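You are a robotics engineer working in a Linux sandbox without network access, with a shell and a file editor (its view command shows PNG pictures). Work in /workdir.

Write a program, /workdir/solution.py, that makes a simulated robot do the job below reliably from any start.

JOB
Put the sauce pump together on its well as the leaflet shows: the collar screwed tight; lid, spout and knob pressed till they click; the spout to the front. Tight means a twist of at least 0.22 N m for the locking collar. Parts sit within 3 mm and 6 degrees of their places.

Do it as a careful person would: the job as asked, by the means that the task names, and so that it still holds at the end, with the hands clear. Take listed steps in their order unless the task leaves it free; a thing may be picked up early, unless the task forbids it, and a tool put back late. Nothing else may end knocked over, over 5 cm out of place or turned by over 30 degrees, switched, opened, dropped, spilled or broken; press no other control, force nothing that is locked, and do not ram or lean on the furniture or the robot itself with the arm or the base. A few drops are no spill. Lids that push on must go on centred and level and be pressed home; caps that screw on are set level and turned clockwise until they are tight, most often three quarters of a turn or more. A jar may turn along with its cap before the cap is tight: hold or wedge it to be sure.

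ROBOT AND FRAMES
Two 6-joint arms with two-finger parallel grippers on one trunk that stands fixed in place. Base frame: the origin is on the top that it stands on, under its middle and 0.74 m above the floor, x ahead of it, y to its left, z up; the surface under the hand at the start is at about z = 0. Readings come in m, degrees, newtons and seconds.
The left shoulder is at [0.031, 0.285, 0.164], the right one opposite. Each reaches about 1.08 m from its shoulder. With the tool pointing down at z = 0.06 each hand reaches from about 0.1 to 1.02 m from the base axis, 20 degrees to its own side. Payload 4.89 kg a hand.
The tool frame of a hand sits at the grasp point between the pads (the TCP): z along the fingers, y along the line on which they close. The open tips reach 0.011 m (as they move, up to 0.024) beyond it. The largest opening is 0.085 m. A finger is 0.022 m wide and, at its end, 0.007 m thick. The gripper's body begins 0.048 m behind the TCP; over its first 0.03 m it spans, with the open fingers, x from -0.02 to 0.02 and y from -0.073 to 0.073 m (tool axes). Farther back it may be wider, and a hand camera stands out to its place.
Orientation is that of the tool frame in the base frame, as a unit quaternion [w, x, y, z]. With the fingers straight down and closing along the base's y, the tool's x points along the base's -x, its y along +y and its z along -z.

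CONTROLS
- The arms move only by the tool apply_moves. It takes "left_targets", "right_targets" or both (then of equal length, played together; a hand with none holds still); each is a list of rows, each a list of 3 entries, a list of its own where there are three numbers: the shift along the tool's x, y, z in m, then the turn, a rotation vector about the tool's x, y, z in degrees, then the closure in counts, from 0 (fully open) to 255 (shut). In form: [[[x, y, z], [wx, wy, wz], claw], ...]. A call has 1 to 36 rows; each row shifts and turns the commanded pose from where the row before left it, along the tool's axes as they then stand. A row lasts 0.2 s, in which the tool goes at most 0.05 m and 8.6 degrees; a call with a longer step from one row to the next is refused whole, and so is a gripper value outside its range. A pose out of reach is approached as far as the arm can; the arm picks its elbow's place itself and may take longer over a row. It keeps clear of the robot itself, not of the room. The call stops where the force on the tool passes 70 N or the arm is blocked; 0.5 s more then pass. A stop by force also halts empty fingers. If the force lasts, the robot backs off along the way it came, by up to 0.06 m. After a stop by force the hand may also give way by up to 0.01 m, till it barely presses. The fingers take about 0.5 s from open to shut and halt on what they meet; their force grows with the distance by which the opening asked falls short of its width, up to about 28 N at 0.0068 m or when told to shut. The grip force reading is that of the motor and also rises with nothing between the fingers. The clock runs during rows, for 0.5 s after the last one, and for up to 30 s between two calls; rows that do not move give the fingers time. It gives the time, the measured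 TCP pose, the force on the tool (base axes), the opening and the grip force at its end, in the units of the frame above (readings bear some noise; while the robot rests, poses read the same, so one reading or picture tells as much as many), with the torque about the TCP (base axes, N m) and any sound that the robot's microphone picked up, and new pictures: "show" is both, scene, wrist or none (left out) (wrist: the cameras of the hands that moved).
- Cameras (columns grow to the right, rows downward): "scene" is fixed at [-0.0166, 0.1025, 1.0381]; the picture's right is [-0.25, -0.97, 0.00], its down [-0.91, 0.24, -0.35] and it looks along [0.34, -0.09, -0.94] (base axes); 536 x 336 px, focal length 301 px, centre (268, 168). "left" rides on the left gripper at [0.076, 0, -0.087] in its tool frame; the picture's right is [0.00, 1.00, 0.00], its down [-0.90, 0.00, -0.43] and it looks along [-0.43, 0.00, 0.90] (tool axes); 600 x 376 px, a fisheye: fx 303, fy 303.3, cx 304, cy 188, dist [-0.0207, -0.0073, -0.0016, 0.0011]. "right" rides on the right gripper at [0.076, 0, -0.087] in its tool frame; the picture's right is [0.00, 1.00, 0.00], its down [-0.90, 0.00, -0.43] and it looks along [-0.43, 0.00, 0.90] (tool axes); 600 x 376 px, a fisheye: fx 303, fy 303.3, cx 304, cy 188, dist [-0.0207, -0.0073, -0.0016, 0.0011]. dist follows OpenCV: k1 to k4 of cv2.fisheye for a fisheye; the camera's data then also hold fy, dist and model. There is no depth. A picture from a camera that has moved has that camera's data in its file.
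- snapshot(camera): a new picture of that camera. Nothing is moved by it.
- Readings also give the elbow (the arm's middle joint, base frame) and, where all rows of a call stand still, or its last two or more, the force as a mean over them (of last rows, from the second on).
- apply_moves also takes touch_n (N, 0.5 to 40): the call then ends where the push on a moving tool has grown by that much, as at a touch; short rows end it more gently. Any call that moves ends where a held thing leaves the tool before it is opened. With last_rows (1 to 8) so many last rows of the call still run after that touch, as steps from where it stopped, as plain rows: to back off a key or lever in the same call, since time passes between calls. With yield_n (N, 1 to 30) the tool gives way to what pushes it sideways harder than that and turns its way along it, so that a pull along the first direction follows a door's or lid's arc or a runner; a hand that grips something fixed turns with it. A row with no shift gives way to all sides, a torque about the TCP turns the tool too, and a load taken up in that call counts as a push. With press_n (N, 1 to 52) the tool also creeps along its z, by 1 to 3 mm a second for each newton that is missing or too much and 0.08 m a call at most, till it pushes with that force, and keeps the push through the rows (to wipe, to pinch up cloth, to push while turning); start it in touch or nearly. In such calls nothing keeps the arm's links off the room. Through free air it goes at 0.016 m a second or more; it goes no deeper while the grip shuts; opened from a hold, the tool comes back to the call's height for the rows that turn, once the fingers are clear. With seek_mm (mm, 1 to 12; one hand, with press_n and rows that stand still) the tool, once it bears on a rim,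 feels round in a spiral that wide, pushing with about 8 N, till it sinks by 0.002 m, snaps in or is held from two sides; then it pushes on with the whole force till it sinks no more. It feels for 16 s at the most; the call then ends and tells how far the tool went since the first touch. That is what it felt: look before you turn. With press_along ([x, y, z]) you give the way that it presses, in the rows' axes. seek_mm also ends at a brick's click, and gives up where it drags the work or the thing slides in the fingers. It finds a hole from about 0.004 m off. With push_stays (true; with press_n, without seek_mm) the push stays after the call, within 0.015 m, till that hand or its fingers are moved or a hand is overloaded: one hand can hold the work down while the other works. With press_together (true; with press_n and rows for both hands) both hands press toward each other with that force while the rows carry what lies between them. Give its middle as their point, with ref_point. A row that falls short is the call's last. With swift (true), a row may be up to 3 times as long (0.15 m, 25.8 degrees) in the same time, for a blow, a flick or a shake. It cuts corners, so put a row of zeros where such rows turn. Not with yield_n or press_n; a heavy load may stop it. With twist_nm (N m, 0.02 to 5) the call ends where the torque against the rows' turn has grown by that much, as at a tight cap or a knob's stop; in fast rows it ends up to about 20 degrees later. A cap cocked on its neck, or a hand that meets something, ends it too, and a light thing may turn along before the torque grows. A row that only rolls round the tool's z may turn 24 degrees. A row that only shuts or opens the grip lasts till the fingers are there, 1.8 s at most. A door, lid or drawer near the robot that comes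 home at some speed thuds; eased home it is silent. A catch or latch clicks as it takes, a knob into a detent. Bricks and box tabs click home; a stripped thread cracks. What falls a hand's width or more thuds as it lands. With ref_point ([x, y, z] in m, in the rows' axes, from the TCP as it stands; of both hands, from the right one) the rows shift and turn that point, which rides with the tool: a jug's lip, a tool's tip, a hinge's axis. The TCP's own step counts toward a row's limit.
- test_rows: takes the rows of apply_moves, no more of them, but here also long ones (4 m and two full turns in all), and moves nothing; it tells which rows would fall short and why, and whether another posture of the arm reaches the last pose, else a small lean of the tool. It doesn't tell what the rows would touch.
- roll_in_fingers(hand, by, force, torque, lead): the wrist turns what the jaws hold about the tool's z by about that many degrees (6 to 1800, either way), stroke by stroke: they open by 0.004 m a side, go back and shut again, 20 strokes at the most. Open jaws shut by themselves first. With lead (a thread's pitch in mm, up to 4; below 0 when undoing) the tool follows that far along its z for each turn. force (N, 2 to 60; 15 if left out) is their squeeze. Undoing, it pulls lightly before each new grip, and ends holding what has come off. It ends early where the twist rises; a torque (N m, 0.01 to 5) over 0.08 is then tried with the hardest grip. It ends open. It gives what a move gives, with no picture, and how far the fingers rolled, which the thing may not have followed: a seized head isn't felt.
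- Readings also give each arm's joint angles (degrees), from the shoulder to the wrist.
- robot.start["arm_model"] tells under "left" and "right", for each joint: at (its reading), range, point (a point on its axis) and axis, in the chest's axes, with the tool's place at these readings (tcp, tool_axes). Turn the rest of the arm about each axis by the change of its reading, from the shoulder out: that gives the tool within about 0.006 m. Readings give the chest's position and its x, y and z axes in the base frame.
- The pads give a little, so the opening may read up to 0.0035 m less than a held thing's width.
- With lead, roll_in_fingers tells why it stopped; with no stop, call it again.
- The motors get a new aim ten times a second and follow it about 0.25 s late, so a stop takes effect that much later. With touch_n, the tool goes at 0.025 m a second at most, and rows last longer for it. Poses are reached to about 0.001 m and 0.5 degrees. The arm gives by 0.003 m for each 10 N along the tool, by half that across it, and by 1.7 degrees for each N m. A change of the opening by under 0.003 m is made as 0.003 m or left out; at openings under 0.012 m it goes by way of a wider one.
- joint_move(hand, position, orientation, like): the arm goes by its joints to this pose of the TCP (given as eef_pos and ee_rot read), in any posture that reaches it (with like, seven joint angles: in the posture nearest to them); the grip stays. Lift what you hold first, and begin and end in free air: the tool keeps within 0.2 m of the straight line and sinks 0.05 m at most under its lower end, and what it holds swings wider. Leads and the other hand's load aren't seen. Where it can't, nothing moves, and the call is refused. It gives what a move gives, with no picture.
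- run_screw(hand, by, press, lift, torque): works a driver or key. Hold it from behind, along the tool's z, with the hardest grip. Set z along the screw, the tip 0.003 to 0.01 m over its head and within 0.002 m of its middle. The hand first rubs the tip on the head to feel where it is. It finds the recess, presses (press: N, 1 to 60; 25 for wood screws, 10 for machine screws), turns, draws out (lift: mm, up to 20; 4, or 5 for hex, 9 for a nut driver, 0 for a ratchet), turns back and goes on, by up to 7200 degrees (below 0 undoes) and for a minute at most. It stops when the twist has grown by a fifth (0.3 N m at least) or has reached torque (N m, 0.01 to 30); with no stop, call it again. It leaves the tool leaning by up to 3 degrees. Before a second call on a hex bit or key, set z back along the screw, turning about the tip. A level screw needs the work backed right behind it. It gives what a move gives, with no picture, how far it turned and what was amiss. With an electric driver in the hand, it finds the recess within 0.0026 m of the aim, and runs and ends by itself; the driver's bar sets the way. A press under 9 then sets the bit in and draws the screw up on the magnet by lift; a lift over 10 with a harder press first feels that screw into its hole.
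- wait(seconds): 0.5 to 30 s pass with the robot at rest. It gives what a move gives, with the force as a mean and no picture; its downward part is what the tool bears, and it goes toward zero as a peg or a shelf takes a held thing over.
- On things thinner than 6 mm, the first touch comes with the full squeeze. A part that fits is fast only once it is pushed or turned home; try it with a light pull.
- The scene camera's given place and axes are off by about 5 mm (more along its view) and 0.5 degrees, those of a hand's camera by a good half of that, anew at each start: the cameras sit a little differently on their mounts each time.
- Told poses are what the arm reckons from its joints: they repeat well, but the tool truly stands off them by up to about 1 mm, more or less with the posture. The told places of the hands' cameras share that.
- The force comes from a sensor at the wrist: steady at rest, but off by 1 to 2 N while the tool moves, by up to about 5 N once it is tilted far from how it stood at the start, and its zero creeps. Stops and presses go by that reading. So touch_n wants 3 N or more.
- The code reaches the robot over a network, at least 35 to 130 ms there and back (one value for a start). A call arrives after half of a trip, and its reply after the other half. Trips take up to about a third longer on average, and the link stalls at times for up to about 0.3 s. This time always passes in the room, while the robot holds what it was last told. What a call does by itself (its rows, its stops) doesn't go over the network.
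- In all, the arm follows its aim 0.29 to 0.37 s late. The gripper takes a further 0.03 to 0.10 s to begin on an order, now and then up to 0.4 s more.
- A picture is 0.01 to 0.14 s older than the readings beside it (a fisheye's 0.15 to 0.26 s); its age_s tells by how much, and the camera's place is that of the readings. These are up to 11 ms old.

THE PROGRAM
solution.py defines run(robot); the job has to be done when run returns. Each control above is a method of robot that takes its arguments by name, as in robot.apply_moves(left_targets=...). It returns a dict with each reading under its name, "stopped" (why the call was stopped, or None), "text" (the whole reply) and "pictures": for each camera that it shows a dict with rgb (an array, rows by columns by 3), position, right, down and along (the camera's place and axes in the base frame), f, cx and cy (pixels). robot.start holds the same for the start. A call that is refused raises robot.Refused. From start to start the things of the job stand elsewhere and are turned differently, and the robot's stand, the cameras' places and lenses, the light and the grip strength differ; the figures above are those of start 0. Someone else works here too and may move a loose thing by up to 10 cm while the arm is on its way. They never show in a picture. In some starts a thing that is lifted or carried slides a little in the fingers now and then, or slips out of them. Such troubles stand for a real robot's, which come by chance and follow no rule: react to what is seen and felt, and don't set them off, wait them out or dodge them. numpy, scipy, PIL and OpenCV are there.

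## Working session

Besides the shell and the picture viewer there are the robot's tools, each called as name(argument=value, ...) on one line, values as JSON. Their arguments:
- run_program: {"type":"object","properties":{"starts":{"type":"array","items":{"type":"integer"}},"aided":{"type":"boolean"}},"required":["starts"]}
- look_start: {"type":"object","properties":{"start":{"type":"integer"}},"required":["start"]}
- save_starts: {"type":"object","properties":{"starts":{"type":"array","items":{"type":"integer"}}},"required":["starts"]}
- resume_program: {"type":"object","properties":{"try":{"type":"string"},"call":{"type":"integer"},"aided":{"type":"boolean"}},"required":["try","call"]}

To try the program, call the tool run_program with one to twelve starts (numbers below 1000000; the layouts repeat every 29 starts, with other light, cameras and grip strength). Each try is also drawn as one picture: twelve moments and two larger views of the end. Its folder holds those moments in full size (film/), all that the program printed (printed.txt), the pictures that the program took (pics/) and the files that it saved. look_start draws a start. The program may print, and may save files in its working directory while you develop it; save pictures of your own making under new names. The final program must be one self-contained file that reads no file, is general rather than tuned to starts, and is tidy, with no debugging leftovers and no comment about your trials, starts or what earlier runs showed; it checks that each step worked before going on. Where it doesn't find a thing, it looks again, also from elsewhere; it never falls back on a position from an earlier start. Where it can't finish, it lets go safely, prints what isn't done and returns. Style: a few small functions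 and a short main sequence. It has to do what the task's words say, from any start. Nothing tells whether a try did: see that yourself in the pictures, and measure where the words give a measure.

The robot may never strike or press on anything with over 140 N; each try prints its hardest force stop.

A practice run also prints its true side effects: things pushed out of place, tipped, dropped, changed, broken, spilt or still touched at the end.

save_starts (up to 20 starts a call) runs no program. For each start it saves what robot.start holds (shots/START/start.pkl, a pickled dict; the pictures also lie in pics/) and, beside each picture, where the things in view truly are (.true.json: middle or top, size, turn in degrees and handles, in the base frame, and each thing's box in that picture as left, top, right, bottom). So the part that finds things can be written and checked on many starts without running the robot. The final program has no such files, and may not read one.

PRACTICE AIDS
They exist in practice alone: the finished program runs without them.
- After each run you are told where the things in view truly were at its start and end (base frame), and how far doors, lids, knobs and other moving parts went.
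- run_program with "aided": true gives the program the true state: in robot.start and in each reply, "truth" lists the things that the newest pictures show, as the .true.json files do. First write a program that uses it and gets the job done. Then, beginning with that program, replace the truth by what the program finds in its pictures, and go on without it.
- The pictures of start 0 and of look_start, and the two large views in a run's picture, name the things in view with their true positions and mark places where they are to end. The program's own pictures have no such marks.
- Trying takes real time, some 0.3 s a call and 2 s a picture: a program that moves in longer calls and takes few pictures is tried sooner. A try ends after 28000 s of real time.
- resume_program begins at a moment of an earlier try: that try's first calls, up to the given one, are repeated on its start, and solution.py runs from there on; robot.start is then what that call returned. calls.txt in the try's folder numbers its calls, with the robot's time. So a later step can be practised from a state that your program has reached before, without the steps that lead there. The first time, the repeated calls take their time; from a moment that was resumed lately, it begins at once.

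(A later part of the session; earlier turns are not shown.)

```bash
cd /workdir && cat src/40_view.py src/50_shape.py src/60_parts.py
```

```text
# ---------------------------------------------------------------- pictures

CAMERA = shift(0.076, 0, -0.087) @ turn(Y, -25.5) @ turn(Z, 90)


class View:
    """A picture of a hand camera: its slopes, what colour each pixel has, and where the robot does not block it."""

    def __init__(self, arm, picture):
        self.arm, self.picture = arm, picture
        axes = Rotation.from_matrix(np.column_stack([picture[name] for name in ("right", "down", "along")]))
        self.told = pose(axes.as_matrix(), picture["position"])
        self.rays = lens_rays(picture)
        self.free = self.unblocked()
        light, warm, cool = tones(picture["rgb"], self.free > 0)
        self.colours = colour_maps(light, warm, cool)
        blend = np.dstack([np.exp(0.6 * light), np.clip(warm, -0.5, 0.5), 1.5 * np.clip(cool, -0.4, 0.5)]).astype(np.float32)
        self.slopes = [cv2.Scharr(blend, -1, *order, scale=1 / 32) for order in ((1, 0), (0, 1))]

    def unblocked(self):
        """Which pixels show neither the arms nor the mast nor the black corners of the picture."""
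        arm, fingers = self.arm, hand_spheres(self.arm.opening)[:-4]
        own, others = posture(arm.side, arm.joints)[1][0, :OUTER_SPHERES], arm.other.spheres(arm.other.joints, load=False)
        mast = np.vstack([np.linspace((0, 0, 0.02), (-0.156, 0, 0.8), 25), np.linspace((-0.11, 0, 0.12), (0.04, 0, 0.12), 6)])
        centres = np.vstack([own, others[0][0], mast, mapped(arm.tool, fingers[:, :3])]) - self.camera[:3, 3]
        radii = np.r_[LINK_RADII[:OUTER_SPHERES], others[1], 0.055, 0.05, [0.035] * 29, fingers[:, 3] + 0.0015].clip(0, 0.072)
        free = cv2.resize((self.rays[..., 2] > 0.5).astype(np.uint8), self.picture["rgb"].shape[1::-1])
        angles = np.linspace(0, 2 * np.pi, 16, endpoint=False)[:, None]
        for centre, radius in zip(centres, radii):
            if length(centre) > radius and centre @ self.camera[:3, 2] > 0:
                across = unit(np.cross(centre, (0.6, 0.1, 0.8)))
                rim = np.cos(angles) * across + np.sin(angles) * np.cross(unit(centre), across)
                rim = centre + rim * radius / np.sqrt(1 - radius ** 2 / (centre @ centre))
                cv2.fillPoly(free, [self.project(self.camera[:3, 3] + rim).astype(np.int32)], 0)
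        return cv2.erode(free, np.ones((5, 5)), borderValue=0, borderType=cv2.BORDER_CONSTANT)

    @property
    def camera(self):
        return self.arm.offset @ self.told @ self.arm.mount

    def project(self, points):
        """Where points lie in the picture (column, row)."""
        lens, local = self.picture, mapped(inverse(self.camera), points)
        radius = np.maximum(length(local[..., :2]), 1e-9)
        angle = np.arctan2(radius, local[..., 2])
        bent = angle * np.polyval([*lens["dist"][::-1], 1], np.minimum(angle, 1.5) ** 2)
        return local[..., :2] * (bent / radius)[..., None] * (lens["f"], lens["fy"]) + (lens["cx"], lens["cy"])

    def show(self, colour, points, usable):
        """How much (0 to 1) of the colour is seen at the points, and the weight that this view of them deserves."""
        columns, rows = np.clip(self.project(points) + 0.5, 0, np.subtract(usable.shape[::-1], 1)).astype(int).T
        away = points - self.camera[:3, 3]
        return self.colours[colour][rows, columns] / 255, usable[rows, columns] * np.minimum(0.1 / dot(away, away), 2)


def lens_rays(lens):
    """The unit ray of every second pixel of a fisheye, in the camera's frame."""
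    rows, columns = np.indices(lens["rgb"].shape[:2])[:, ::2, ::2] + 0.5
    flat = np.dstack([(columns - lens["cx"]) / lens["f"], (rows - lens["cy"]) / lens["fy"]])
    angles = np.linspace(0, 1.5, 500)
    angle = np.interp(length(flat), angles * np.polyval([*lens["dist"][::-1], 1], angles ** 2), angles)
    return np.dstack([unit(flat) * np.sin(angle)[..., None], np.cos(angle)]).astype(np.float32)


def tones(rgb, free):
    """Lightness, redness and blueness of each pixel, measured from those of the table's beige."""
    logs = np.log(cv2.GaussianBlur(rgb.astype(np.float32), (0, 0), 0.6) + 12)
    light, warm, cool = logs.mean(-1), logs[..., 0] - logs[..., 1], logs[..., 2] - logs[..., :2].mean(-1)
    table = free & (light > 4) & (cool > -0.45) & (np.abs(warm - 0.06) < 0.15)
    table = table & (np.abs(cool - np.percentile(cool[table], 8) - 0.02) < 0.04) if table.any() else light > 0
    return [part - np.median(part[table]) for part in (light, warm, cool)]


def colour_maps(light, warm, cool):
    """How surely (0 to 255) each pixel has each colour. Inside the dark well only what glints counts as grey."""
    def ramp(values, zero, one):
        return np.clip((values - zero) / (one - zero), 0, 1)

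    def background(values, span):
        return (cv2.medianBlur((255 * ramp(values, -span, span)).astype(np.uint8), 41) / 127.5 - 1) * span

    blue, red, backdrop = ramp(cool, 0.35, 0.55), ramp(warm, 0.3, 0.6), background(light, 3)
    grey = ramp(cool, 0.03, 0.09) * (1 - cv2.dilate(blue, np.ones((3, 3)))) * (1 - red)
    dull = ramp(backdrop, -0.3, -0.5) * ramp(background(cool, 0.5), 0.04, 0.1) * ramp(light - backdrop, 0.3, 0.12)
    maps = {"blue": blue, "red": red, "yellow": ramp(cool, -0.15, -0.4) * (1 - red), "grey": grey * (1 - dull),
            "dark": grey * ramp(light, -0.1, -0.4), "beige": ramp(np.abs(cool), 0.06, 0.04) * ramp(np.abs(warm), 0.08, 0.05)}
    return {name: (255 * part).astype(np.uint8) for name, part in maps.items()}


def shaded(eye, points, centres, radii):
    """Which points the spheres hide from the eye."""
    rays, centres = points - eye, centres - eye
    reach = length(rays)[:, None]
    along = (rays / reach) @ centres.T
    return ((dot(centres, centres) - along ** 2 < radii ** 2) & (along > 0.03) & (along < reach)).any(-1)


# ---------------------------------------------------------------- shapes, and how they show in a picture

class Solid:
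    """A piece of a thing: a tube, box or flattened ball round the z axis of its frame, from height low to high."""

    def __init__(self, kind, size, low, high, bore=0.0, frame=np.eye(4)):
        self.kind, self.bore = kind, bore / 2
        self.half = np.r_[np.broadcast_to(size, 2), high - low] / 2
        self.frame = frame @ shift(z=(low + high) / 2)

    def obstacle(self, place):
        return block(place @ self.frame, *self.half, 0 if self.kind == "box" else self.half[0])

    def hull(self, grow=0.0):
        """Points all over the surface, grown by so much."""
        cube = np.array([point for point in itertools.product((-1, -0.5, 0, 0.5, 1), repeat=3) if np.abs(point).max() == 1])
        if self.kind == "tube":
            cube[:, :2] = unit(cube[:, :2])
        return mapped(self.frame, (unit(cube) if self.kind == "ball" else cube) * (self.half + grow))

    def spheres(self):
        """Spheres (x, y, z, radius) that roughly fill it."""
        radius = max(self.half.min(), 0.008)
        inner = np.maximum(self.half - radius, 0)
        centres = np.array(list(itertools.product(*(np.linspace(-a, a, 1 + int(np.ceil(a / radius))) for a in inner))))
        return np.c_[mapped(self.frame, centres), np.full(len(centres), radius)]

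    def hit(self, eye, rays, shrink=0.0):
        """Where unit rays enter (inf if they miss), the normals there, and which of them go into the bore."""
        half = self.half - shrink
        eye, rays = mapped(inverse(self.frame), eye[None])[0] / half, rays @ self.frame[:3, :3] / half + 1e-9
        enter, leave = -eye / rays - 1 / np.abs(rays), -eye / rays + 1 / np.abs(rays)
        normals = -np.sign(rays) * np.eye(3)[enter.argmax(-1)]
        if self.kind != "box":
            curved = np.array([1, 1, self.kind == "ball"])
            a, b, c = dot(rays * curved, rays), rays @ (eye * curved), eye @ (eye * curved) - 1
            root = np.sqrt(np.maximum(b * b - a * c, 0))
            enter[:, :2], leave[:, :2] = ((-b - root) / a)[:, None], ((-b + root) / a)[:, None]
            normals = np.where(enter[:, :1] >= enter[:, 2:], unit((eye + enter[:, :1] * rays) * curved / half), -np.sign(rays) * Z)
        enter, leave = enter.max(-1), leave.min(-1)
        across = ((eye + enter[:, None] * rays) * half)[:, :2]
        inside = (np.abs(across).max(-1) if self.kind == "box" else length(across)) < self.bore
        return np.where((enter < leave) & (enter > 0), enter, np.inf), normals @ self.frame[:3, :3].T, inside

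    def outline(self, eye, spacing):
        """Points on the edges and on the silhouette as seen from eye, with their tangents."""
        eye = mapped(inverse(self.frame), eye[None])[0] / self.half
        circles, lines, bore = [], [], self.bore / self.half[0]
        if self.kind == "ball":
            across = unit(np.cross(eye, (1, 0.1, 0.01)))
            circles.append((eye / (eye @ eye), np.sqrt(max(1 - 1 / (eye @ eye), 0)), across, unit(np.cross(eye, across))))
        elif self.kind == "tube":
            circles += [(end * Z, radius, X, Y) for end in (-1, 1) for radius in (1, bore) if radius]
            bearing, spread = np.arctan2(eye[1], eye[0]), np.arccos(1 / max(length(eye[:2]), 1))
            sides = [np.cos(a) * X + np.sin(a) * Y for a in (bearing - spread, bearing + spread) if spread > 0.6]
            lines += [(side - Z, side + Z) for side in sides]
        else:
            square = np.array([X + Y, Y - X, -X - Y, X - Y])
            loops = [square - Z, square + Z] + [square * bore + Z] * int(bore > 0)
            lines += [(loop[i - 1], loop[i]) for loop in loops for i in range(4)] + list(zip(loops[0], loops[1]))
        points, tangents = [], []
        for centre, radius, u, v in circles:
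            count = max(8, int(2 * np.pi * radius * self.half[0] / spacing))
            angles = np.linspace(0, 2 * np.pi, count, endpoint=False)[:, None]
            points.append(centre + radius * (np.cos(angles) * u + np.sin(angles) * v))
            tangents.append(np.cos(angles) * v - np.sin(angles) * u)
        for a, b in lines:
            points.append(np.linspace(a, b, 2 + int(length((b - a) * self.half) / spacing))[1:-1])
            tangents.append(np.tile(b - a, (len(points[-1]), 1)))
        return mapped(self.frame, np.vstack(points) * self.half), unit(np.vstack(tangents) * self.half) @ self.frame[:3, :3].T


tube, box, ball = (functools.partial(Solid, kind) for kind in ("tube", "box", "ball"))


def pipe(diameter, start, end):
    """A tube between two points (x, z) of the plane y = 0."""
    way = np.subtract(end, start)
    return tube(diameter, 0, length(way), frame=shift(start[0], 0, start[1]) @ turn(Y, np.degrees(np.arctan2(*way))))


def cast(shape, place, eye, rays, shrink=0.0):
    """For each ray the depth of the shape, its normal there, and whether the ray goes into a bore."""
    hits = [solid.hit(mapped(inverse(place), eye[None])[0], rays @ place[:3, :3], shrink) for solid in shape]
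    depths, normals, inside = (np.array(part) for part in zip(*hits))
    first = depths.argmin(0), np.arange(len(rays))
    return depths[first], normals[first] @ place[:3, :3].T, inside[first]


def sample(image, spots):
    """The image's values at fractional pixel places; zero outside it."""
    flat = spots.reshape(-1, spots.shape[-2], 2).astype(np.float32)
    return cv2.remap(image, flat, None, cv2.INTER_LINEAR).reshape(spots.shape[:-1] + image.shape[2:])


class Edges:
    """The visible outline of a shape in one view, and the picture's edge strength across it."""

    OFFSETS = np.arange(-16, 16.1, 0.5)

    def __init__(self, shape, place, view, screens=()):
        eye = view.camera[:3, 3]
        local_eye = mapped(inverse(place), eye[None])[0]
        spacing = max(3 * length(local_eye) / view.picture["f"], max(solid.half[:2].max() for solid in shape) / 30)
        points, tangents = (np.vstack(part) for part in zip(*(solid.outline(local_eye, spacing) for solid in shape)))
        world = mapped(place, points)
        spots, rays = view.project(world), unit(world - eye)
        shown = sample(view.free, spots[None])[0] > 0
        for screen, where in [(shape, place), *screens]:
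            shown &= cast(screen, where, eye, rays, 0.0002)[0] > length(world - eye)
        along = view.project(mapped(place, points + 1e-4 * tangents)) - spots
        shown &= length(along) * length(world - eye) > 0.25e-4 * view.picture["f"]
        self.view, self.points, self.spots = view, points[shown], spots[shown]
        self.normals = unit(along[shown]) @ np.array([[0, 1], [-1, 0]])
        self.strength = np.zeros((0, len(self.OFFSETS)))
        if shown.any():
            probes = self.spots[:, None] + self.OFFSETS[:, None] * self.normals[:, None]
            across, down = (sample(slope, probes) for slope in view.slopes)
            steep = length(across * self.normals[:, None, None, 0] + down * self.normals[:, None, None, 1])
            total = np.sqrt(dot(across, across) + dot(down, down)) + 1e-6
            self.strength = (steep / total) ** 4 * steep / (steep + 0.05)

    def displaced(self, place):
        """How far across itself each outline point lies in the picture if the shape is at place."""
        return dot(self.view.project(mapped(place, self.points)) - self.spots, self.normals)


def strength_at(strength, offsets):
    index = np.clip((offsets - Edges.OFFSETS[0]) * 2, 0, len(Edges.OFFSETS) - 1.001)
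    low, rows = index.astype(int), np.arange(len(strength))
    return strength[rows, low] * (1 + low - index) + strength[rows, low + 1] * (index - low)


def nearest_edges(strength, offsets, reach=1.5):
    """The offsets of the strongest edges within reach of the given ones, and their strengths."""
    inner = strength[:, 1:-1]
    peaks = (inner >= strength[:, :-2]) & (inner > strength[:, 2:]) & (np.abs(Edges.OFFSETS[1:-1] - offsets[:, None]) <= reach)
    best, rows = (inner * peaks).argmax(-1), np.arange(len(strength))
    before, top, after = (strength[rows, best + i] for i in range(3))
    return Edges.OFFSETS[best + 1] + 0.25 * (after - before) / np.maximum(2 * top - before - after, 1e-6), top * peaks[rows, best]


def best_step(strength, jacobian, prior, search):
    """The step (in units of its spread) that lays outlines best on edges: a random search, then least squares."""
    rng, step = np.random.default_rng(0), np.zeros(len(prior))
    spread = np.linalg.cholesky(np.linalg.inv(jacobian.T @ jacobian / len(jacobian) / 6 ** 2 + np.eye(len(prior))))
    for scale in search:
        trials = step + np.vstack([0 * step, scale * rng.normal(size=(400, len(prior))) @ spread.T])
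        merit = strength_at(strength, trials @ jacobian.T).sum(-1) - 0.5 * dot(trials + prior, trials + prior)
        step = trials[merit.argmax()]
    for _ in range(5):
        edges, weights = nearest_edges(strength, jacobian @ step)
        weights = weights / (1 + ((edges - jacobian @ step) / 0.6) ** 2)
        step = np.linalg.solve(jacobian.T * weights @ jacobian + np.eye(len(prior)), jacobian.T @ (weights * edges) - prior)
    return step


def fit(shape, place, views, spread, axes=None, screens=(), rounds=3):
    """Refine a shape's pose on the edges in the views. It may be off by about spread (m, radians) along and about
    axes (those of the base if left out). Returns the pose and the mean edge strength on its outline."""
    pivot = pose(position=place[:3, 3]) if axes is None else axes
    spread, total = np.asarray(spread, float), np.zeros(6)

    def moved(step):
        return pivot @ nudge(step * spread) @ inverse(pivot) @ place

    for search in ((1, 1, 0.6, 0.3, 0.15), (0.5, 0.3, 0.15), (0.15,), ())[:rounds]:
        edges = [Edges(shape, moved(total), view, screens) for view in views]
        if sum(len(edge.points) for edge in edges) < 10:
            return place, 0.0
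        strength = np.vstack([edge.strength for edge in edges])
        jacobian = np.column_stack([np.concatenate([edge.displaced(moved(total + 0.01 * unit_step)) for edge in edges]) / 0.01
                                    for unit_step in np.eye(6)])
        step = best_step(strength, jacobian, total, search)
        total = total + step
    return moved(total), float(strength_at(strength, jacobian @ step).mean())


def best_fit(shape, guesses, views, spread, axes=None, screens=()):
    """Like fit, from the best of several first guesses."""
    rough = max((fit(shape, guess, views, spread, axes, screens, rounds=1) for guess in guesses), key=lambda result: result[1])
    return fit(shape, rough[0], views, spread, axes, screens)


def calibrate(shape, place, views):
    """Find how the camera really sits on its hand from views of one upright thing. Returns that thing's pose."""
    arm, start = views[0].arm, views[0].arm.mount
    spread, total = np.array([0.004] * 3 + [0.006] * 3 + [0.004, 0.004, 0.0005, 0.02]), np.zeros(10)

    def apply(step):
        arm.mount = start @ nudge((step * spread)[:6])
        return place @ nudge(np.insert((step * spread)[6:], 3, (0, 0)))

    targets = []
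    for view in views:
        guesses = [shift(x, y) @ place for x, y in itertools.product((-0.009, 0, 0.009), repeat=2)]
        targets.append(Edges(shape, best_fit(shape, guesses, [view], (0.004, 0.004, 0.006, 0.006, 0.006, 0.01))[0], view))
    for attempt in range(4):
        if attempt > 1:
            targets = [Edges(shape, apply(total), view) for view in views]
        edges, weights = nearest_edges(np.vstack([edge.strength for edge in targets]),
                                       np.zeros(sum(len(edge.points) for edge in targets)))
        now, *others = (np.concatenate([edge.displaced(apply(step)) for edge in targets])
                        for step in [total, *(total + 0.01 * np.eye(10))])
        jacobian = (np.array(others) - now).T / 0.01
        weights = weights / (1 + ((edges - (now if attempt else 0)) / 0.6) ** 2)
        total = total + np.linalg.solve(jacobian.T * weights @ jacobian + np.eye(10), jacobian.T @ (weights * (edges - now)) - total)
    return apply(total)


# ---------------------------------------------------------------- the things of the job (origin: middle of the foot)

class Kind:
    """What a thing looks like. leans: how it may rest besides upright; span: the range of its headings (0 if round)."""

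    def __init__(self, colour, shape, leans=(), span=0):
        self.mirrors, self.colour = colour == "metal", "grey" if colour == "metal" else colour
        self.shape, self.span = shape, span
        self.points = np.vstack([solid.hull() for solid in shape])
        self.middle = (self.points.min(0) + self.points.max(0)) / 2
        self.size = np.ptp(self.points, axis=0).max()
        self.width = 2 * shape[0].half[0]
        self.spheres = np.vstack([solid.spheres() for solid in shape])
        self.rests = [np.eye(4)] + [shift(z=-mapped(lean, self.points)[:, 2].min()) @ lean for lean in leans]

    def centre(self, place):
        return mapped(place, self.middle[None])[0]


KINDS = {
    "leaflet": Kind("grey", [box((0.002, 0.42), 0, 0.299, frame=shift(-0.0958, 0, 0.0046) @ turn(Y, 30)),
                             box((0.193, 0.42), 0, 0.004)], span=90),
    "well": Kind("metal", [box(0.13, 0.008, 0.098, 0.1105), box(0.13, 0, 0.008), box((0.023, 0.174), 0, 0.002)], span=90),
    "board": Kind("blue", [box((0.245, 0.07), 0, 0.008)], span=180),
    "other board": Kind("blue", [box((0.245, 0.07), 0, 0.008)], span=180),
    "lid": Kind("metal", [tube(0.044, 0.011, 0.033, 0.034), box(0.13, 0.0085, 0.011), box(0.108, 0, 0.0085)], span=90),
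    "knob": Kind("red", [tube(0.038, 0.012, 0.0218), tube(0.024, 0, 0.012), ball(0.037, 0.018, 0.0256)],
                 [turn(Y, 96), turn(Y, 62), turn(Y, 180)]),
    "ring": Kind("yellow", [tube(0.0255, 0, 0.015, 0.014)], [turn(Y, 90)]),
    "collar": Kind("dark", [tube(0.0515, 0, 0.025, 0.0145)]),
    "barrel": Kind("metal", [tube(0.0415, 0.085, 0.095, 0.027), tube(0.0315, 0, 0.085)], [turn(Y, 86.6)]),
    "spout": Kind("metal", [tube(0.028, 0, 0.034), tube(0.009, 0.034, 0.043), pipe(0.0085, (0.012, 0.024), (0.084, 0.0265)),
                            pipe(0.0085, (0.084, 0.0265), (0.096, 0.0075))], [turn(Y, 6) @ turn(X, a) for a in (90, -90)], 360),
    "plunger": Kind("metal", [tube(0.0135, 0.011, 0.105), tube(0.0245, 0, 0.011)], [turn(Y, 93.3)]),
    "spring": Kind("grey", [tube(0.022, 0, 0.05, 0.018)], [turn(Y, 90)]),
    "ball": Kind("metal", [ball(0.016, 0, 0.016)]),
}
BOARDS = ("board", "other board")
WELL_INSIDE, WELL_RIM, STEP_UP = 0.055, 0.098, 0.008
WELL_WALLS = [box((0.01, 0.13), 0, WELL_RIM, frame=turn(Z, yaw) @ shift(0.06)) for yaw in range(0, 360, 90)]
BOARD_PEGS = [tube(size, 0, 0.022, frame=shift(x * way)) for size, x in ((0.04, 0.09), (0.018, 0.03)) for way in (1, -1)]

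# For each part in the leaflet's order: how low on it the fingers may grip, the height of its foot over the table
# when the hand has brought it down, and the height at which it ends.
Step = collections.namedtuple("Step", "floors brought seat clicks")
STEPS = {
    "lid": Step((0.013,), 0.0934, 0.092, True),
    "barrel": Step((0.083,), 0.0425, 0.0405, False),
    "ball": Step((0.002,), 0.1375, 0.042, False),
    "spring": Step((0.032,), 0.1075, 0.048, False),
    "plunger": Step((0.085,), 0.0985, 0.0985, False),
    "collar": Step((0.0125,), 0.124, 0.115, False),
    "ring": Step((0.002, 0.007), 0.14, 0.14, False),
    "spout": Step((-0.004, 0.012), 0.1935, 0.188, True),
    "knob": Step((0.008, 0.013), 0.2235, 0.222, True),
}
```

```bash
cd /workdir && cat src/65_find.py src/70_look.py
```

```text
# ---------------------------------------------------------------- finding things

def grid(low, high, cell):
    """Points (rows, columns, 3) that cover a rectangle of the plane z = 0."""
    return np.dstack(np.meshgrid(*(np.arange(a, b, cell) for a, b in zip(low[:2], high[:2])), [0.0]))


def template(kind, rest):
    """Points on the top of a resting thing, the first well in from its edges, and as many round it."""
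    corners, cell, margin = mapped(rest, kind.points), max(0.001, kind.size / 80), max(0.008, kind.size / 9)
    points = grid(corners.min(0) - margin, corners.max(0) + margin, cell)
    rays = unit(points.reshape(-1, 3) - 20 * Z)
    depth, normals, in_bore = cast(kind.shape, rest, 20 * Z, rays)
    top = (np.isfinite(depth) & ~in_bore & (normals[:, 2] > 0.45)).reshape(points.shape[:2])
    apart, nearest = distance_transform_edt(~top, cell, return_indices=True)
    points[..., 2] = 20 + (depth * rays[:, 2]).reshape(top.shape)[tuple(nearest)]
    rng, heights = np.random.default_rng(0), points[top][:, 2]
    anchor = points[top][(distance_transform_edt(top, cell)[top] - np.abs(heights - np.percentile(heights, 25))).argmax()]
    return np.vstack([anchor, rng.choice(points[top], 59)]), rng.choice(points[(apart > 0.35 * margin) & (apart < margin)], 60)


def evidence(scenes, colour, points):
    """How surely (0 to 1) the scenes (views with their usable pixels) show that colour at the points."""
    amounts, weights = np.transpose([view.show(colour, points, usable) for view, usable in scenes], (1, 0, 2))
    return (amounts * weights).sum(0) / (weights.sum(0) + 0.25)


def template_match(scenes, colour, points, places, cell):
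    """For each of the places, how much more of the colour is seen on a template than round it."""
    cells = np.round(mapped(places, np.vstack(points)) / cell).astype(int)
    _, first, back = np.unique(cells @ (1, 2 ** 14, 2 ** 28), return_index=True, return_inverse=True)
    return evidence(scenes, colour, cells.reshape(-1, 3)[first] * cell)[back].reshape(len(places), 2, -1).mean(-1) @ (1, -0.7)


def silhouette_match(scenes, kind, place):
    """How well (up to 1) the thing's colour fills its outline in the views, and ends there. Upright metal mirrors the table."""
    rng, margin, sums = np.random.default_rng(0), max(0.008, kind.size / 12), np.array([[0.05, 0.25], [0.1, 0.25]])
    cloud = np.vstack([mapped(place @ solid.frame, rng.uniform(-1, 1, (500, 3)) * (solid.half + grow))
                       for solid in kind.shape for grow in (0, margin)])
    for view, usable in scenes:
        amounts, weights = view.show(kind.colour, cloud, usable)
        if weights.any():
            eye = view.camera[:3, 3]
            rays = unit(cloud - eye)
            depth, normals, in_bore = cast(kind.shape, place, eye, rays, 0.0005)
            mirrors_table = kind.mirrors & (rays[:, 2] - 2 * dot(rays, normals) * normals[:, 2] < 0.15)
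            inside = np.isfinite(depth) & ~in_bore & ~mirrors_table
            around = np.isinf(cast(kind.shape, place, eye, rays, -0.25 * margin)[0])
            for total, region in zip(sums, (inside, around)):
                total += np.array([amounts @ (weights * region), weights @ region]) / max(region.sum(), 30)
    return max(sums[:, 0] / sums[:, 1] @ (1, -1), 0)


def paint(image, view, points, value):
    """Fill the part of the image that the points span."""
    points = points[unit(points - view.camera[:3, 3]) @ view.camera[:3, 2] > 0.2]
    if len(points) > 2:
        hull = cv2.convexHull(view.project(points).astype(np.int32))
        cv2.polylines(cv2.fillConvexPoly(image, hull, value), [hull], True, 0, 5)
    return image


def usable_pixels(view, table, others, in_well):
    """Where a view shows the table's top (or the inside of the well), or something there besides the other things."""
    if in_well:
        mouth = box(2 * WELL_INSIDE - 0.004, WELL_RIM, WELL_RIM).hull()
        usable = paint(0 * view.free, view, mapped(others["well"], mouth), 1) & view.free
    else:
        eye, rays = view.camera[:3, 3], view.rays @ view.camera[:3, :3].T
        ground = eye[:2] - eye[2] * rays[..., :2] / np.minimum(rays[..., 2:], -1e-3)
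        usable = cv2.resize(((ground > table[0]) & (ground < table[1])).all(-1).astype(np.uint8), view.free.shape[::-1]) & view.free
    for name, place in others.items():
        if not in_well or (name != "well" and inside_well(KINDS[name].centre(place), others)):
            for solid in KINDS[name].shape:
                paint(usable, view, mapped(place, solid.hull(0.002)), 0)
    return usable


def inside_well(points, places):
    if "well" not in places:
        return np.zeros(np.shape(points)[:-1], bool)
    return distance_to(block(places["well"], WELL_INSIDE, WELL_INSIDE, WELL_RIM - 0.01), points) < 0


def height_under(points, places):
    """The height of the table, board or well's floor under each of the points."""
    raised = inside_well(points * (1, 1, 0), places)
    for name in set(BOARDS) & set(places):
        raised |= distance_to(KINDS[name].shape[0].obstacle(places[name]), points * (1, 1, 0)) < 0.001
    return STEP_UP * raised


def proposals(kind, scenes, ground, cell):
    """The poses of a thing over some points of the ground that its colour suggests."""
    found = []
    for rest in kind.rests:
        inside, around = template(kind, rest)
        merit = evidence(scenes, kind.colour, ground + inside[0, 2] * Z)
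        seeds = ground[np.argsort(-merit)[:min(1000, (merit > 0.15).sum())]]
        span = kind.span or (1 if tilt_of(rest) % 180 < 1 else 360)
        turns = [turn(Z, yaw) @ shift(*-inside[0, :2]) for yaw in np.arange(-span / 2, span / 2, np.clip(0.9 / kind.size, 7.5, 30))]
        if len(seeds):
            trials = (np.array([shift(*seed) for seed in seeds])[:, None] @ turns).reshape(-1, 4, 4)
            match = template_match(scenes, kind.colour, (inside, around), trials, cell / 2)
            for _ in range(3):
                best = trials[match.argmax()]
                found.append((match.max(), best @ rest))
                match[length(mapped(trials, inside[:8]) - mapped(best, inside[:8])).mean(-1) < max(0.008, kind.size / 6)] = 0
    least = max([0.1] + [0.4 * match for match, _ in found])
    return [place for match, place in found if match > least]


def nearest_views(scenes, kind, place, count=4):
    """The views that show most of a thing."""
    shown = [view.show(kind.colour, mapped(place, kind.points), usable)[1].mean() for view, usable in scenes]
    return [scenes[index][0] for index in np.argsort(shown)[::-1][:count] if shown[index] > 0.2 * max(shown)]


def search(name, views, table, places, area, may_lean=False):
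    """The pose of a thing within area that the views bear out best, and how well (0 to 1), given the other things."""
    kind, best = KINDS[name], (None, 0.0)
    cell = max(0.003, kind.size / 22)
    ground = grid(*area, cell).reshape(-1, 3)
    if name not in ("well", "leaflet", *BOARDS):
        ground[:, 2] = height_under(ground, places)
    others = {other: place for other, place in places.items() if other != name and (name in BOARDS or other not in BOARDS)}
    screens = [(WELL_WALLS, others["well"])] if "well" in others else []
    for in_well in (False, True) if kind.size < 2 * WELL_INSIDE else (False,):
        zone = ground[inside_well(ground, others) == in_well]
        if not len(zone):
            continue
        scenes = [(view, usable_pixels(view, table, others, in_well)) for view in views]
        for guess in proposals(kind, scenes, zone, cell):
            off, upright = max(0.004, kind.size / 30), 1 if tilt_of(guess) < 1 or name == "spout" else 0.93
            spreads = [((off, off, 0.001, 0.003, 0.003, 0.07), 1), ((off, off, 0.004, 0.2, 0.2, 0.1), 0.92)]
            for spread, odds in spreads[:1 + may_lean]:
                place, sharpness = fit(kind.shape, guess, nearest_views(scenes, kind, guess), spread,
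                                       pose(position=kind.centre(guess)), screens)
                score = upright * odds * np.sqrt(sharpness * silhouette_match(scenes, kind, place))
                best = max(best, (place, score), key=lambda result: result[1])
    return best


# ---------------------------------------------------------------- looking round

TABLE_CELLS = grid((0, -0.72), (0.55, 0.73), 0.04).reshape(-1, 3) + 0.01 * Z
LIKELY, SURE = 0.25, 0.33


class Bench:
    """The two arms, and what is known of the things before them."""

    def __init__(self, robot):
        reading = dict(robot.start)
        self.obstacles, self.places, self.table = {"table": [block(shift(z=-1), 3, 3, 1)]}, {}, None
        self.arms = left, right = [Arm(robot, side, reading, self.obstacles) for side in SIDES]
        left.other, right.other = right, left
        self.need, self.fitted = np.ones(len(TABLE_CELLS)), []

    def note(self, name, place):
        shape = KINDS[name].shape
        solids = WELL_WALLS + shape[1:] if name == "well" else shape + BOARD_PEGS * (name in BOARDS)
        self.places[name], self.obstacles[name] = place, [solid.obstacle(place) for solid in solids]

    def forget(self, name):
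        self.places.pop(name, None)
        self.obstacles.pop(name, None)

    def lose(self, name, point):
        """A part is missing, most likely near this point: all of the table needs looking at again."""
        self.forget(name)
        self.need = 0.1 + np.exp(-(length((TABLE_CELLS - point)[:, :2]) / 0.17) ** 2)

    def view(self, arm, picture=None):
        self.need *= 1 - 0.65 * sight(arm, arm.joints, TABLE_CELLS)
        return View(arm, picture or arm.call("snapshot", camera=arm.side)["pictures"][arm.side])


def framing(arm, joints, points):
    """For rows of joint angles, how well (0 to 1) each of the points lies in the camera's picture."""
    cameras = posture(arm.side, joints)[0] @ CAMERA
    away = points - cameras[:, None, :3, 3]
    local = away @ cameras[:, :3, :3]
    across, down = np.moveaxis(unit(local[..., :2]), -1, 0) * np.degrees(np.arccos(unit(local)[..., 2]))
    good = (np.abs(across) < 49) & (down > -33) & (down < np.where(np.abs(across) < 12, 25, 6))
    return good * (unit(away)[..., 2] < -0.4) * np.clip((0.75 - length(away)) / 0.3, 0, 1)


def sight(arm, joints, points):
    """Like framing for one row, but 0 for points that the arms, the mast or the well hide."""
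    tools, links = posture(arm.side, joints)
    eye, framed = (tools[0] @ CAMERA)[:3, 3], framing(arm, joints, points)[0]
    good, (others, radii) = framed > 0, arm.other.spheres(arm.other.joints, load=False)
    radii = 1.1 * np.r_[LINK_RADII[:OUTER_SPHERES], radii].clip(0, 0.072)
    good[good] = ~shaded(eye, points[good], np.vstack([links[0, :OUTER_SPHERES], others[0]]), radii)
    rays = points[good, None] + unit(eye - points[good])[:, None] * np.arange(0.02, 0.25, 0.012)[:, None]
    good[good] = np.min([distance_to(part, rays).min(-1) for part in MAST[:3] + arm.obstacles.get("well", [])], 0) > 0.004
    return good * framed


def lookouts(arm, need, keep_swing):
    """Joint angles of free, high poses from which the camera looks down on what is in need of a picture."""
    rng = np.random.default_rng()
    places, yaws, leans = (rng.uniform(low, high, (5000 if keep_swing else 600, np.size(low)))
                           for low, high in (((0.08, -0.7, 0.22), (0.6, 0.7, 0.38)), (-180, 180), (170, 200)))
    tools = np.tile(np.eye(4), (len(places), 1, 1))
    tools[:, :3] = np.dstack([Rotation.from_euler("ZY", np.c_[yaws, leans], degrees=True).as_matrix(), places])
    joints = joints_for(arm.side, tools)
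    joints = joints[np.abs(joints[:, 0] - arm.joints[0]) < (8 if keep_swing else 360)]
    joints[:, 0] = arm.joints[0] if keep_swing else joints[:, 0]
    joints = joints[np.minimum(arm.clearance(joints), arm.gap_to_other(joints, arm.other.joints)) > 0.012]
    return joints[np.argsort(-framing(arm, joints, TABLE_CELLS) @ need)[:50]]


def look_round(bench, arms, count, interest=1.0, keep_swing=False):
    """Take up to count pictures, each of as much as can be of the table's parts that are in need of one."""
    views = []
    for _ in range(count):
        need = bench.need * interest
        options = [(sight(arm, joints, TABLE_CELLS) @ need * (1 - effort(arm, joints) / 6), arm, joints)
                   for arm in arms for joints in lookouts(arm, need, keep_swing)]
        for _, arm, joints in sorted(options, key=lambda option: -option[0]):
            path = arm.route(arm.joints, joints, arm.other.joints)
            if path is not None and not (keep_swing and np.ptp(path[:, 0]) > 2):
                arm.run_path(path)
                views.append(bench.view(arm))
                break
    return views


def effort(arm, joints):
    """How far the arm has to go to reach these joint angles; about 1 for a move across the table."""
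    return np.abs((joints - arm.joints) / (100, 150, 150, 300, 300, 300)).sum(-1)


def look_at(bench, arms, point, distance, slants):
    """Take pictures of a point from nearby, one for each slant and each from another side, as far as can be."""
    views, around = [], point + 0.015 * np.array([0 * X, X, Y, -X, -Y])
    for slant in slants:
        taken, options = [unit(view.camera[:2, 3] - point[:2]) for view in views], []
        for arm, farther, steeper in itertools.product(arms, (0, 0.04, 0.09, 0.16), (0, 12, -12, 24)):
            tools = (shift(*point) @ YAWS @ DOWN @ turn(Y, steeper - slant) @ shift(z=-distance - farther)
                     @ turn(Y, 16) @ shift(*-CAMERA[:3, 3]))
            joints = joints_for(arm.side, tools)
            crowded = ~(arm.gap_to_other(joints, arm.other.joints) > 0.01)
            sameness = np.max([-YAWS[:, :2, 0] @ way for way in taken] + [np.zeros(len(YAWS))], 0)
            costs = effort(arm, joints) + 25 * farther + abs(steeper) / 15 + 4 * sameness + crowded
            free = (arm.clearance(joints) > 0.008) & ~(crowded & bool(arm.other.part))
            options += [(cost, arm, tool, there) for cost, tool, there in zip(costs[free], tools[free], joints[free])]
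        options = [(cost - 8 * (sight(arm, there, around) > 0) @ (0.6, 0.1, 0.1, 0.1, 0.1), arm, tool)
                   for cost, arm, tool, there in sorted(options, key=lambda option: option[0])[:200]]
        for _, arm, tool in sorted(options, key=lambda option: option[0])[:12]:
            if arm.travel(tool):
                views.append(bench.view(arm))
                break
    return views


def measure_table(bench, views):
    """Note how far the table has been seen to reach, and keep the arms from the walls behind it and to its left."""
    cells = grid((-0.2, -1.1), (0.9, 1.1), 0.015).reshape(-1, 3)
    beige = cells[evidence([(view, view.free) for view in views], "beige", cells) > 0.6]
    bench.table = np.percentile(beige[:, :2], (0.5, 99.5), axis=0)
    back, side = np.maximum(bench.table[1] + (0.01, 0.08), (0.67, 0.62))
    bench.obstacles["walls"] = [block(shift(back + 0.5), 0.5, 2, 2), block(shift(y=side + 0.5), 2, 0.5, 2)]


def find_all(bench, views):
    """Find each thing anew, leaving out what those before it explain. Returns how surely each was found."""
    measure_table(bench, views)
    found, scores = {}, {}
    for name in KINDS:
        place, scores[name] = search(name, views, bench.table, found, bench.table)
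        if scores[name] > LIKELY:
            found[name] = place
            bench.note(name, place)
    return scores


def calibrate_arms(bench):
    """Learn from pictures of the well how each camera sits on its hand, and how far the two arms disagree."""
    views, wells = [], []
    for arm in bench.arms:
        own = look_at(bench, [arm], bench.places["well"][:3, 3] + WELL_RIM * Z, 0.2, (12, 40, 20, 40))
        if len(own) < 2:
            raise Trouble(f"the {arm.side} arm cannot look at the well")
        wells.append(calibrate(KINDS["well"].shape, bench.places["well"], own))
        views += own
    middle = np.mean(wells, 0)[:3, 3] * (1, 1, 0)
    for arm, well in zip(bench.arms, wells):
        arm.offset = shift(*middle - well[:3, 3])
    return views, shift(*middle) @ turn(Z, yaw_of(np.mean(wells, 0)))


def survey(bench, robot):
    """Find everything. The shoulders sweep low over the table, so they stay still until it has been seen round them."""
    views = [bench.view(arm, robot.start["pictures"][arm.side]) for arm in bench.arms]
    bench.obstacles["leaflet"] = [block(shift(0.7, 0, 0.13), 0.25, 0.65, 0.14)]
    measure_table(bench, views)
    for arm in bench.arms:
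        near = length((TABLE_CELLS - SHOULDER * MIRROR[arm.side][:3])[:, :2]) < 0.27
        views += look_round(bench, [arm], 2, np.where(near, 1, 0.05), keep_swing=True)
    for _ in range(4):
        if find_all(bench, views)["well"] > SURE:
            break
        views += look_round(bench, bench.arms, 3)
    else:
        raise Trouble("the well was not found")
    close_views, well = calibrate_arms(bench)
    views += close_views + look_round(bench, bench.arms, 4)
    scores = find_all(bench, views)
    bench.note("well", well)
    for name in STEPS:
        if scores[name] < SURE:
            with contextlib.suppress(Trouble):
                locate(bench, name)


def locate(bench, name):
    """Find exactly where a part is from nearby, looking further afield if it is not where it was last known."""
    kind, views = KINDS[name], []
    for attempt in range(6):
        if name in bench.places:
            centre = kind.centre(bench.places[name])
            close = look_at(bench, bench.arms, centre, 0.16 + kind.size / 3, (12, 12) if inside_well(centre, bench.places) else (15, 40))
            reach = 0.02 + kind.size / 2
            place, score = search(name, close, bench.table, bench.places, (centre - reach, centre + reach), may_lean=True)
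            if score > SURE:
                bench.note(name, place)
                return close
            bench.lose(name, centre)
            views += close
        views = views[-8:] + look_round(bench, bench.arms, 1 + min(attempt, 3))
        place, score = search(name, views, bench.table, bench.places, bench.table, may_lean=attempt > 1)
        if score > LIKELY:
            bench.note(name, place)
    raise Trouble(f"the {name} was not found")
```

```bash
cd /workdir && cat src/75_plan.py src/80_handle.py
```

```text
# ---------------------------------------------------------------- choosing grips

PAD_HALF = 0.011


def grips(name):
    """Hand poses in a part's frame that pinch it across its axis, the hand leaning by up to a right angle."""
    frames = [shift(offset - 0.009 * np.sin(lean), 0, floor + PAD_HALF * abs(np.sin(lean))) @ turn(Y, np.degrees(lean))
              for lean in np.radians(range(-90, 91, 15)) for floor in STEPS[name].floors for offset in (0, -0.005, 0.005)]
    return (YAWS[:, None] @ np.array(frames) @ DOWN @ shift(z=-tip_reach(KINDS[name].width))).reshape(-1, 4, 4)


def bite(kind, place, tools):
    """How far in from the pads' edges they would touch the part."""
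    solid = kind.shape[0]
    axis = np.linspace(-Z, Z, 25) * (solid.half[2] - 0.002) * (solid.kind != "ball")
    local = (mapped(place @ solid.frame, axis) - tools[:, None, :3, 3]) @ tools[:, :3, :3]
    return np.minimum(PAD_HALF - np.abs(local[..., 0]), tip_reach(kind.width) - local[..., 2]).max(-1)


def room_for(arm, ways, opening, ignore=()):
    """The least clearance of the hand over several arrays of poses, for each index."""
    return np.min([arm.clearance(joints_for(arm.side, tools), hand_spheres(opening), ignore) for tools in ways], 0)


def grip_room(arm, name, place, tools, spare):
    """How far the hand, open by spare more than the part's width, could be off at these poses and still grip it."""
    kind = KINDS[name]
    room = bite(kind, place, tools) - 0.002
    for opening in (kind.width + spare, kind.width + 0.005):
        good = room > -0.02
        room[good] = np.minimum(room[good], room_for(arm, [tools[good]], opening))
    return room


def wriggle(arm, name, place, tool, spare):
    """Search round a hand pose that is short of room for one that has more."""
    rng, kind = np.random.default_rng(0), KINDS[name]
    pivot, room = shift(z=tip_reach(kind.width) - 0.004), -1
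    for scale in 0.7 ** np.arange(8):
        steps = rng.normal(size=(150, 6)) * (0.003, 0.002, 0.002, 0.08, 0.12, 0.12) * scale
        tools = np.array([tool] + [tool @ pivot @ nudge(step) @ inverse(pivot) for step in steps])
        askew = np.abs(tools[:, :3, 1] @ place[:3, 2]) * (kind.shape[0].kind != "ball")
        rooms = grip_room(arm, name, place, tools, spare) - 0.05 * np.maximum(askew - 0.1, 0)
        tool, room = tools[rooms.argmax()], rooms.max()
    return room, tool


def grip_options(bench, name):
    """Arms, hand poses and spare openings for gripping a part, the best first."""
    kind, place = KINDS[name], bench.places[name]
    tools = place @ grips(name)
    tools = tools[(tools[:, 2, 2] < 0.01) & (bite(kind, place, tools) > 0.003)]
    leans = np.arccos(-(tools[:, :3, 2] @ np.c_[Z, place[:3, 2]]).clip(-1, 1))
    merits = 300 * np.minimum(bite(kind, place, tools), 0.008) - (leans + leans ** 2) @ (0.7, 0.4)
    for spare in (0.016, 0.008):
        options, rooms = [], [grip_room(arm, name, place, tools, spare) for arm in bench.arms]
        for arm, room in zip(bench.arms, rooms):
            good = room > 0.0003
            ease = room_for(arm, [tools[good], shift(z=0.11) @ tools[good]], kind.width + spare, (name, "table"))
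            grades = (merits[good] + 150 * np.minimum(ease, 0.012) + 500 * np.minimum(room[good], 0.0018)
                      - 0.2 * effort(arm, joints_for(arm.side, tools[good])))
            options += [(grade, arm, tool) for grade, tool in zip(grades[ease > 0], tools[good][ease > 0])]
        yield from ((arm, tool, spare) for _, arm, tool in sorted(options, key=lambda option: -option[0]))
    options = [(*wriggle(arm, name, place, tools[index], spare), arm)
               for arm, room in zip(bench.arms, rooms) for index in np.argsort(-room)[:4]]
    yield from ((arm, tool, spare) for room, tool, arm in sorted(options, key=lambda option: -option[0]) if room > -0.001)


def put_options(arm, name, held, targets):
    """The hand poses, the best first, that bring a held part to one of the targets with room above and behind."""
    tools = targets @ inverse(held)
    ways = [shift(z=height) @ tools for height in (0.006, 0.05, 0.11)] + [tools @ shift(z=-back) for back in (0.04, 0.08)]
    opening = KINDS[name].width + 0.012
    good = room_for(arm, ways, opening, (name,)) > 0.002
    ease = room_for(arm, [way[good] for way in ways[1:3]], opening, (name,))
    costs = effort(arm, joints_for(arm.side, tools[good])) - 100 * np.minimum(ease, 0.015)
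    return tools[good][np.argsort(costs)]


def plan_grip(bench, name, targets, height):
    """The arm, hand pose and spare opening with which a part can be taken from height above and brought to a target."""
    can_put, blocked = {}, 0
    for arm, tool, spare in grip_options(bench, name):
        held = inverse(tool) @ bench.places[name]
        key = (arm.side, *np.round(held[:3, 2], 1), *np.round(held[:3, 3] * 100))
        if key not in can_put:
            can_put[key] = len(put_options(arm, name, held, targets)) > 0
        if can_put[key] and blocked < 12:
            if arm.way_to(shift(z=height) @ tool, [tool]) is not None:
                return arm, tool, spare
            blocked += 1
    return None


def free_places(bench, name):
    """Poses in which a part may be set down on the table, well away from all else."""
    cells = TABLE_CELLS[(np.abs(TABLE_CELLS - (0.3, 0, 0)) < (0.17, 0.58, 1)).all(-1)]
    things = MAST + [part for other, parts in bench.obstacles.items() if other not in (name, "table") for part in parts]
    gaps = np.min([distance_to(part, cells) for part in things]
                  + [length((cells - SHOULDER * MIRROR[side][:3])[:, :2]) - 0.16 for side in SIDES], 0)
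    spots = []
    for _ in range(4):
        if gaps.max() > KINDS[name].size / 2 + 0.02:
            spots.append(shift(*cells[gaps.argmax(), :2]))
            gaps[length(cells - cells[gaps.argmax()]) < 0.12] = 0
    return (np.reshape(spots, (-1, 1, 4, 4)) @ YAWS[::2]).reshape(-1, 4, 4)


# ---------------------------------------------------------------- taking things up and putting them down

def check_grip(arm):
    """Make sure by the fingers' opening that the part is in the hand."""
    if abs(arm.opening - KINDS[arm.part].width) > 0.005:
        raise Trouble(f"the {arm.part} is not in the {arm.side} hand")


def take(bench, name, targets):
    """Grip and lift a part so that it can be brought to one of the targets. Returns the arm, or None if neither can."""
    kind, views = KINDS[name], locate(bench, name)
    place = bench.places[name]
    height = 0.11 if inside_well(kind.centre(place), bench.places) else 0.055
    plan = plan_grip(bench, name, targets, height)
    if plan is None:
        return None
    arm, tool, spare = plan
    if not arm.travel(shift(z=height) @ tool, [tool]):
        raise Trouble(f"there is no way to the {name}")
    if not still_there(bench, name, bench.view(arm), views):
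        bench.lose(name, place[:3, 3])
        raise Trouble(f"the {name} has moved")
    arm.open_to(kind.width + spare)
    arm.glide(shift(z=height) @ tool)
    arm.glide(tool, 0.005, touch_n=6)
    if arm.tool[2, 3] - tool[2, 3] > 0.004:
        raise Trouble(f"the hand met something on its way to the {name}")
    arm.open_to(0)
    arm.part, arm.held = name, inverse(tool) @ place
    bench.forget(name)
    check_grip(arm)
    arm.rise(height, 0.01)
    check_grip(arm)
    return arm


def still_there(bench, name, view, earlier):
    """Whether a new view shows a part where the earlier ones did."""
    kind, place = KINDS[name], bench.places[name]
    screens = [(WELL_WALLS, bench.places["well"])]
    if len(Edges(kind.shape, place, view, screens).points) < 15:
        return True
    now, before = (fit(kind.shape, place, views, (0.001, 0.001, 0.001, 0.01, 0.01, 0.01), None, screens, rounds=1)[1]
                   for views in ([view], earlier))
    return now > 0.5 * before


def measure_held(bench, arm, doubt):
    """See with both cameras how the part sits in the fingers. Unless in doubt, only a plain sign counts as its having swung."""
    kind, place = KINDS[arm.part], arm.tool @ arm.held
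    views = [bench.view(arm)] + look_at(bench, [arm.other], place[:3, 3] - 0.005 * Z, 0.15 + kind.size / 2, (62,))
    pads = arm.tool @ shift(z=tip_reach(kind.width) - 0.008)
    screens = [(KINDS[name].shape, bench.places[name]) for name in bench.fitted]
    slid = [shift(z=-by) @ place for by in (0, 0.004, 0.008)]
    swung = slid[:2] + [pads @ turn(Y, by) @ inverse(pads) @ place for by in (10, -10, 22, -22)]
    seen, sharpness = best_fit(kind.shape, slid, views, (0.001, 0.0007, 0.0012, 0.006, 0.008, 0.006), pads, screens)
    if arm.part != "ball":
        other, sharper = best_fit(kind.shape, swung, views, (0.003, 0.001, 0.003, 0.015, 0.07, 0.03), pads, screens)
        seen = other if sharper > sharpness * (1.07 if doubt else 1.28) else seen
    check_grip(arm)
    arm.held = inverse(arm.tool) @ seen
    return views


def hover(bench, arm, targets, height, doubt=False):
    """Hold the part exactly so high above one of the targets. Returns the hand's pose at that target, and the last views."""
    for _ in range(3):
        for tool in put_options(arm, arm.part, arm.held, targets)[:6]:
            if arm.travel(shift(z=height) @ tool, [tool, tool @ shift(z=-0.08)]):
                break
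        else:
            raise Trouble(f"there is no way to bring the {arm.part} to its place")
        check_grip(arm)
        target, before = tool @ arm.held, arm.held
        views = measure_held(bench, arm, doubt)
        tool = target @ inverse(arm.held)
        if length(arm.held[:3, 3] - before[:3, 3]) < 0.008 and length(rotation_between(before, arm.held)) < 8:
            break
    if not arm.travel(shift(z=height) @ tool, [tool, tool @ shift(z=-0.08)]):
        raise Trouble(f"there is no way to bring the {arm.part} to its place")
    arm.glide(shift(z=height) @ tool)
    return tool, views


def lower(arm, tool):
    """Bring the hand straight down to tool, feeling for the way in if the part lands on a rim. True if it got there."""
    for feel in (False, True, False):
        arm.rise(tool[2, 3] - arm.tool[2, 3] - 0.001, 0.004, touch_n=6)
        if arm.tool[2, 3] - tool[2, 3] < 0.0025:
            return True
        if feel:
            arm.rows(arm.still(4), press_n=8, seek_mm=4, press_along=(-arm.tool[2, :3]).tolist())
    return False


def let_go(bench, arm):
    """Open the fingers, note where the part was left, and back the hand off."""
    name, place = arm.part, arm.tool @ arm.held
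    arm.open_to(KINDS[name].width + 0.012)
    arm.part = None
    bench.note(name, place)
    arm.glide(arm.tool @ shift(z=-0.08))
    arm.open_to(WIDEST)


def set_down(bench, arm, targets):
    """Put the held part on the table."""
    lower(arm, hover(bench, arm, targets, 0.04)[0])
    let_go(bench, arm)


def move_aside(bench, name):
    """Stand a part on a free place of the table or, failing that, lay it there."""
    for rest in KINDS[name].rests[:2]:
        targets = free_places(bench, name) @ rest
        arm = take(bench, name, targets)
        if arm:
            return set_down(bench, arm, targets)
    raise Trouble(f"neither hand can take the {name}")


def free_hands(bench):
    """After trouble: put down what a hand still holds, and get the open hands up from the things."""
    for arm in bench.arms:
        if arm.part and abs(arm.opening - KINDS[arm.part].width) < 0.005:
            arm.rise(max(0.25 - arm.tool[2, 3], 0.04))
            set_down(bench, arm, free_places(bench, arm.part))
        if arm.part:
            bench.lose(arm.part, arm.tool[:3, 3])
            arm.part = None
            arm.open_to(arm.opening + 0.01)
        if arm.claw:
            arm.rise(max(0.15 - arm.tool[2, 3], 0.05))
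            arm.open_to(WIDEST)


def persist(bench, step, *arguments, tries=5):
    """Do a step, and after trouble do it again."""
    for attempt in range(tries):
        try:
            free_hands(bench)
            return step(bench, *arguments)
        except Trouble:
            if attempt == tries - 1:
                raise
```

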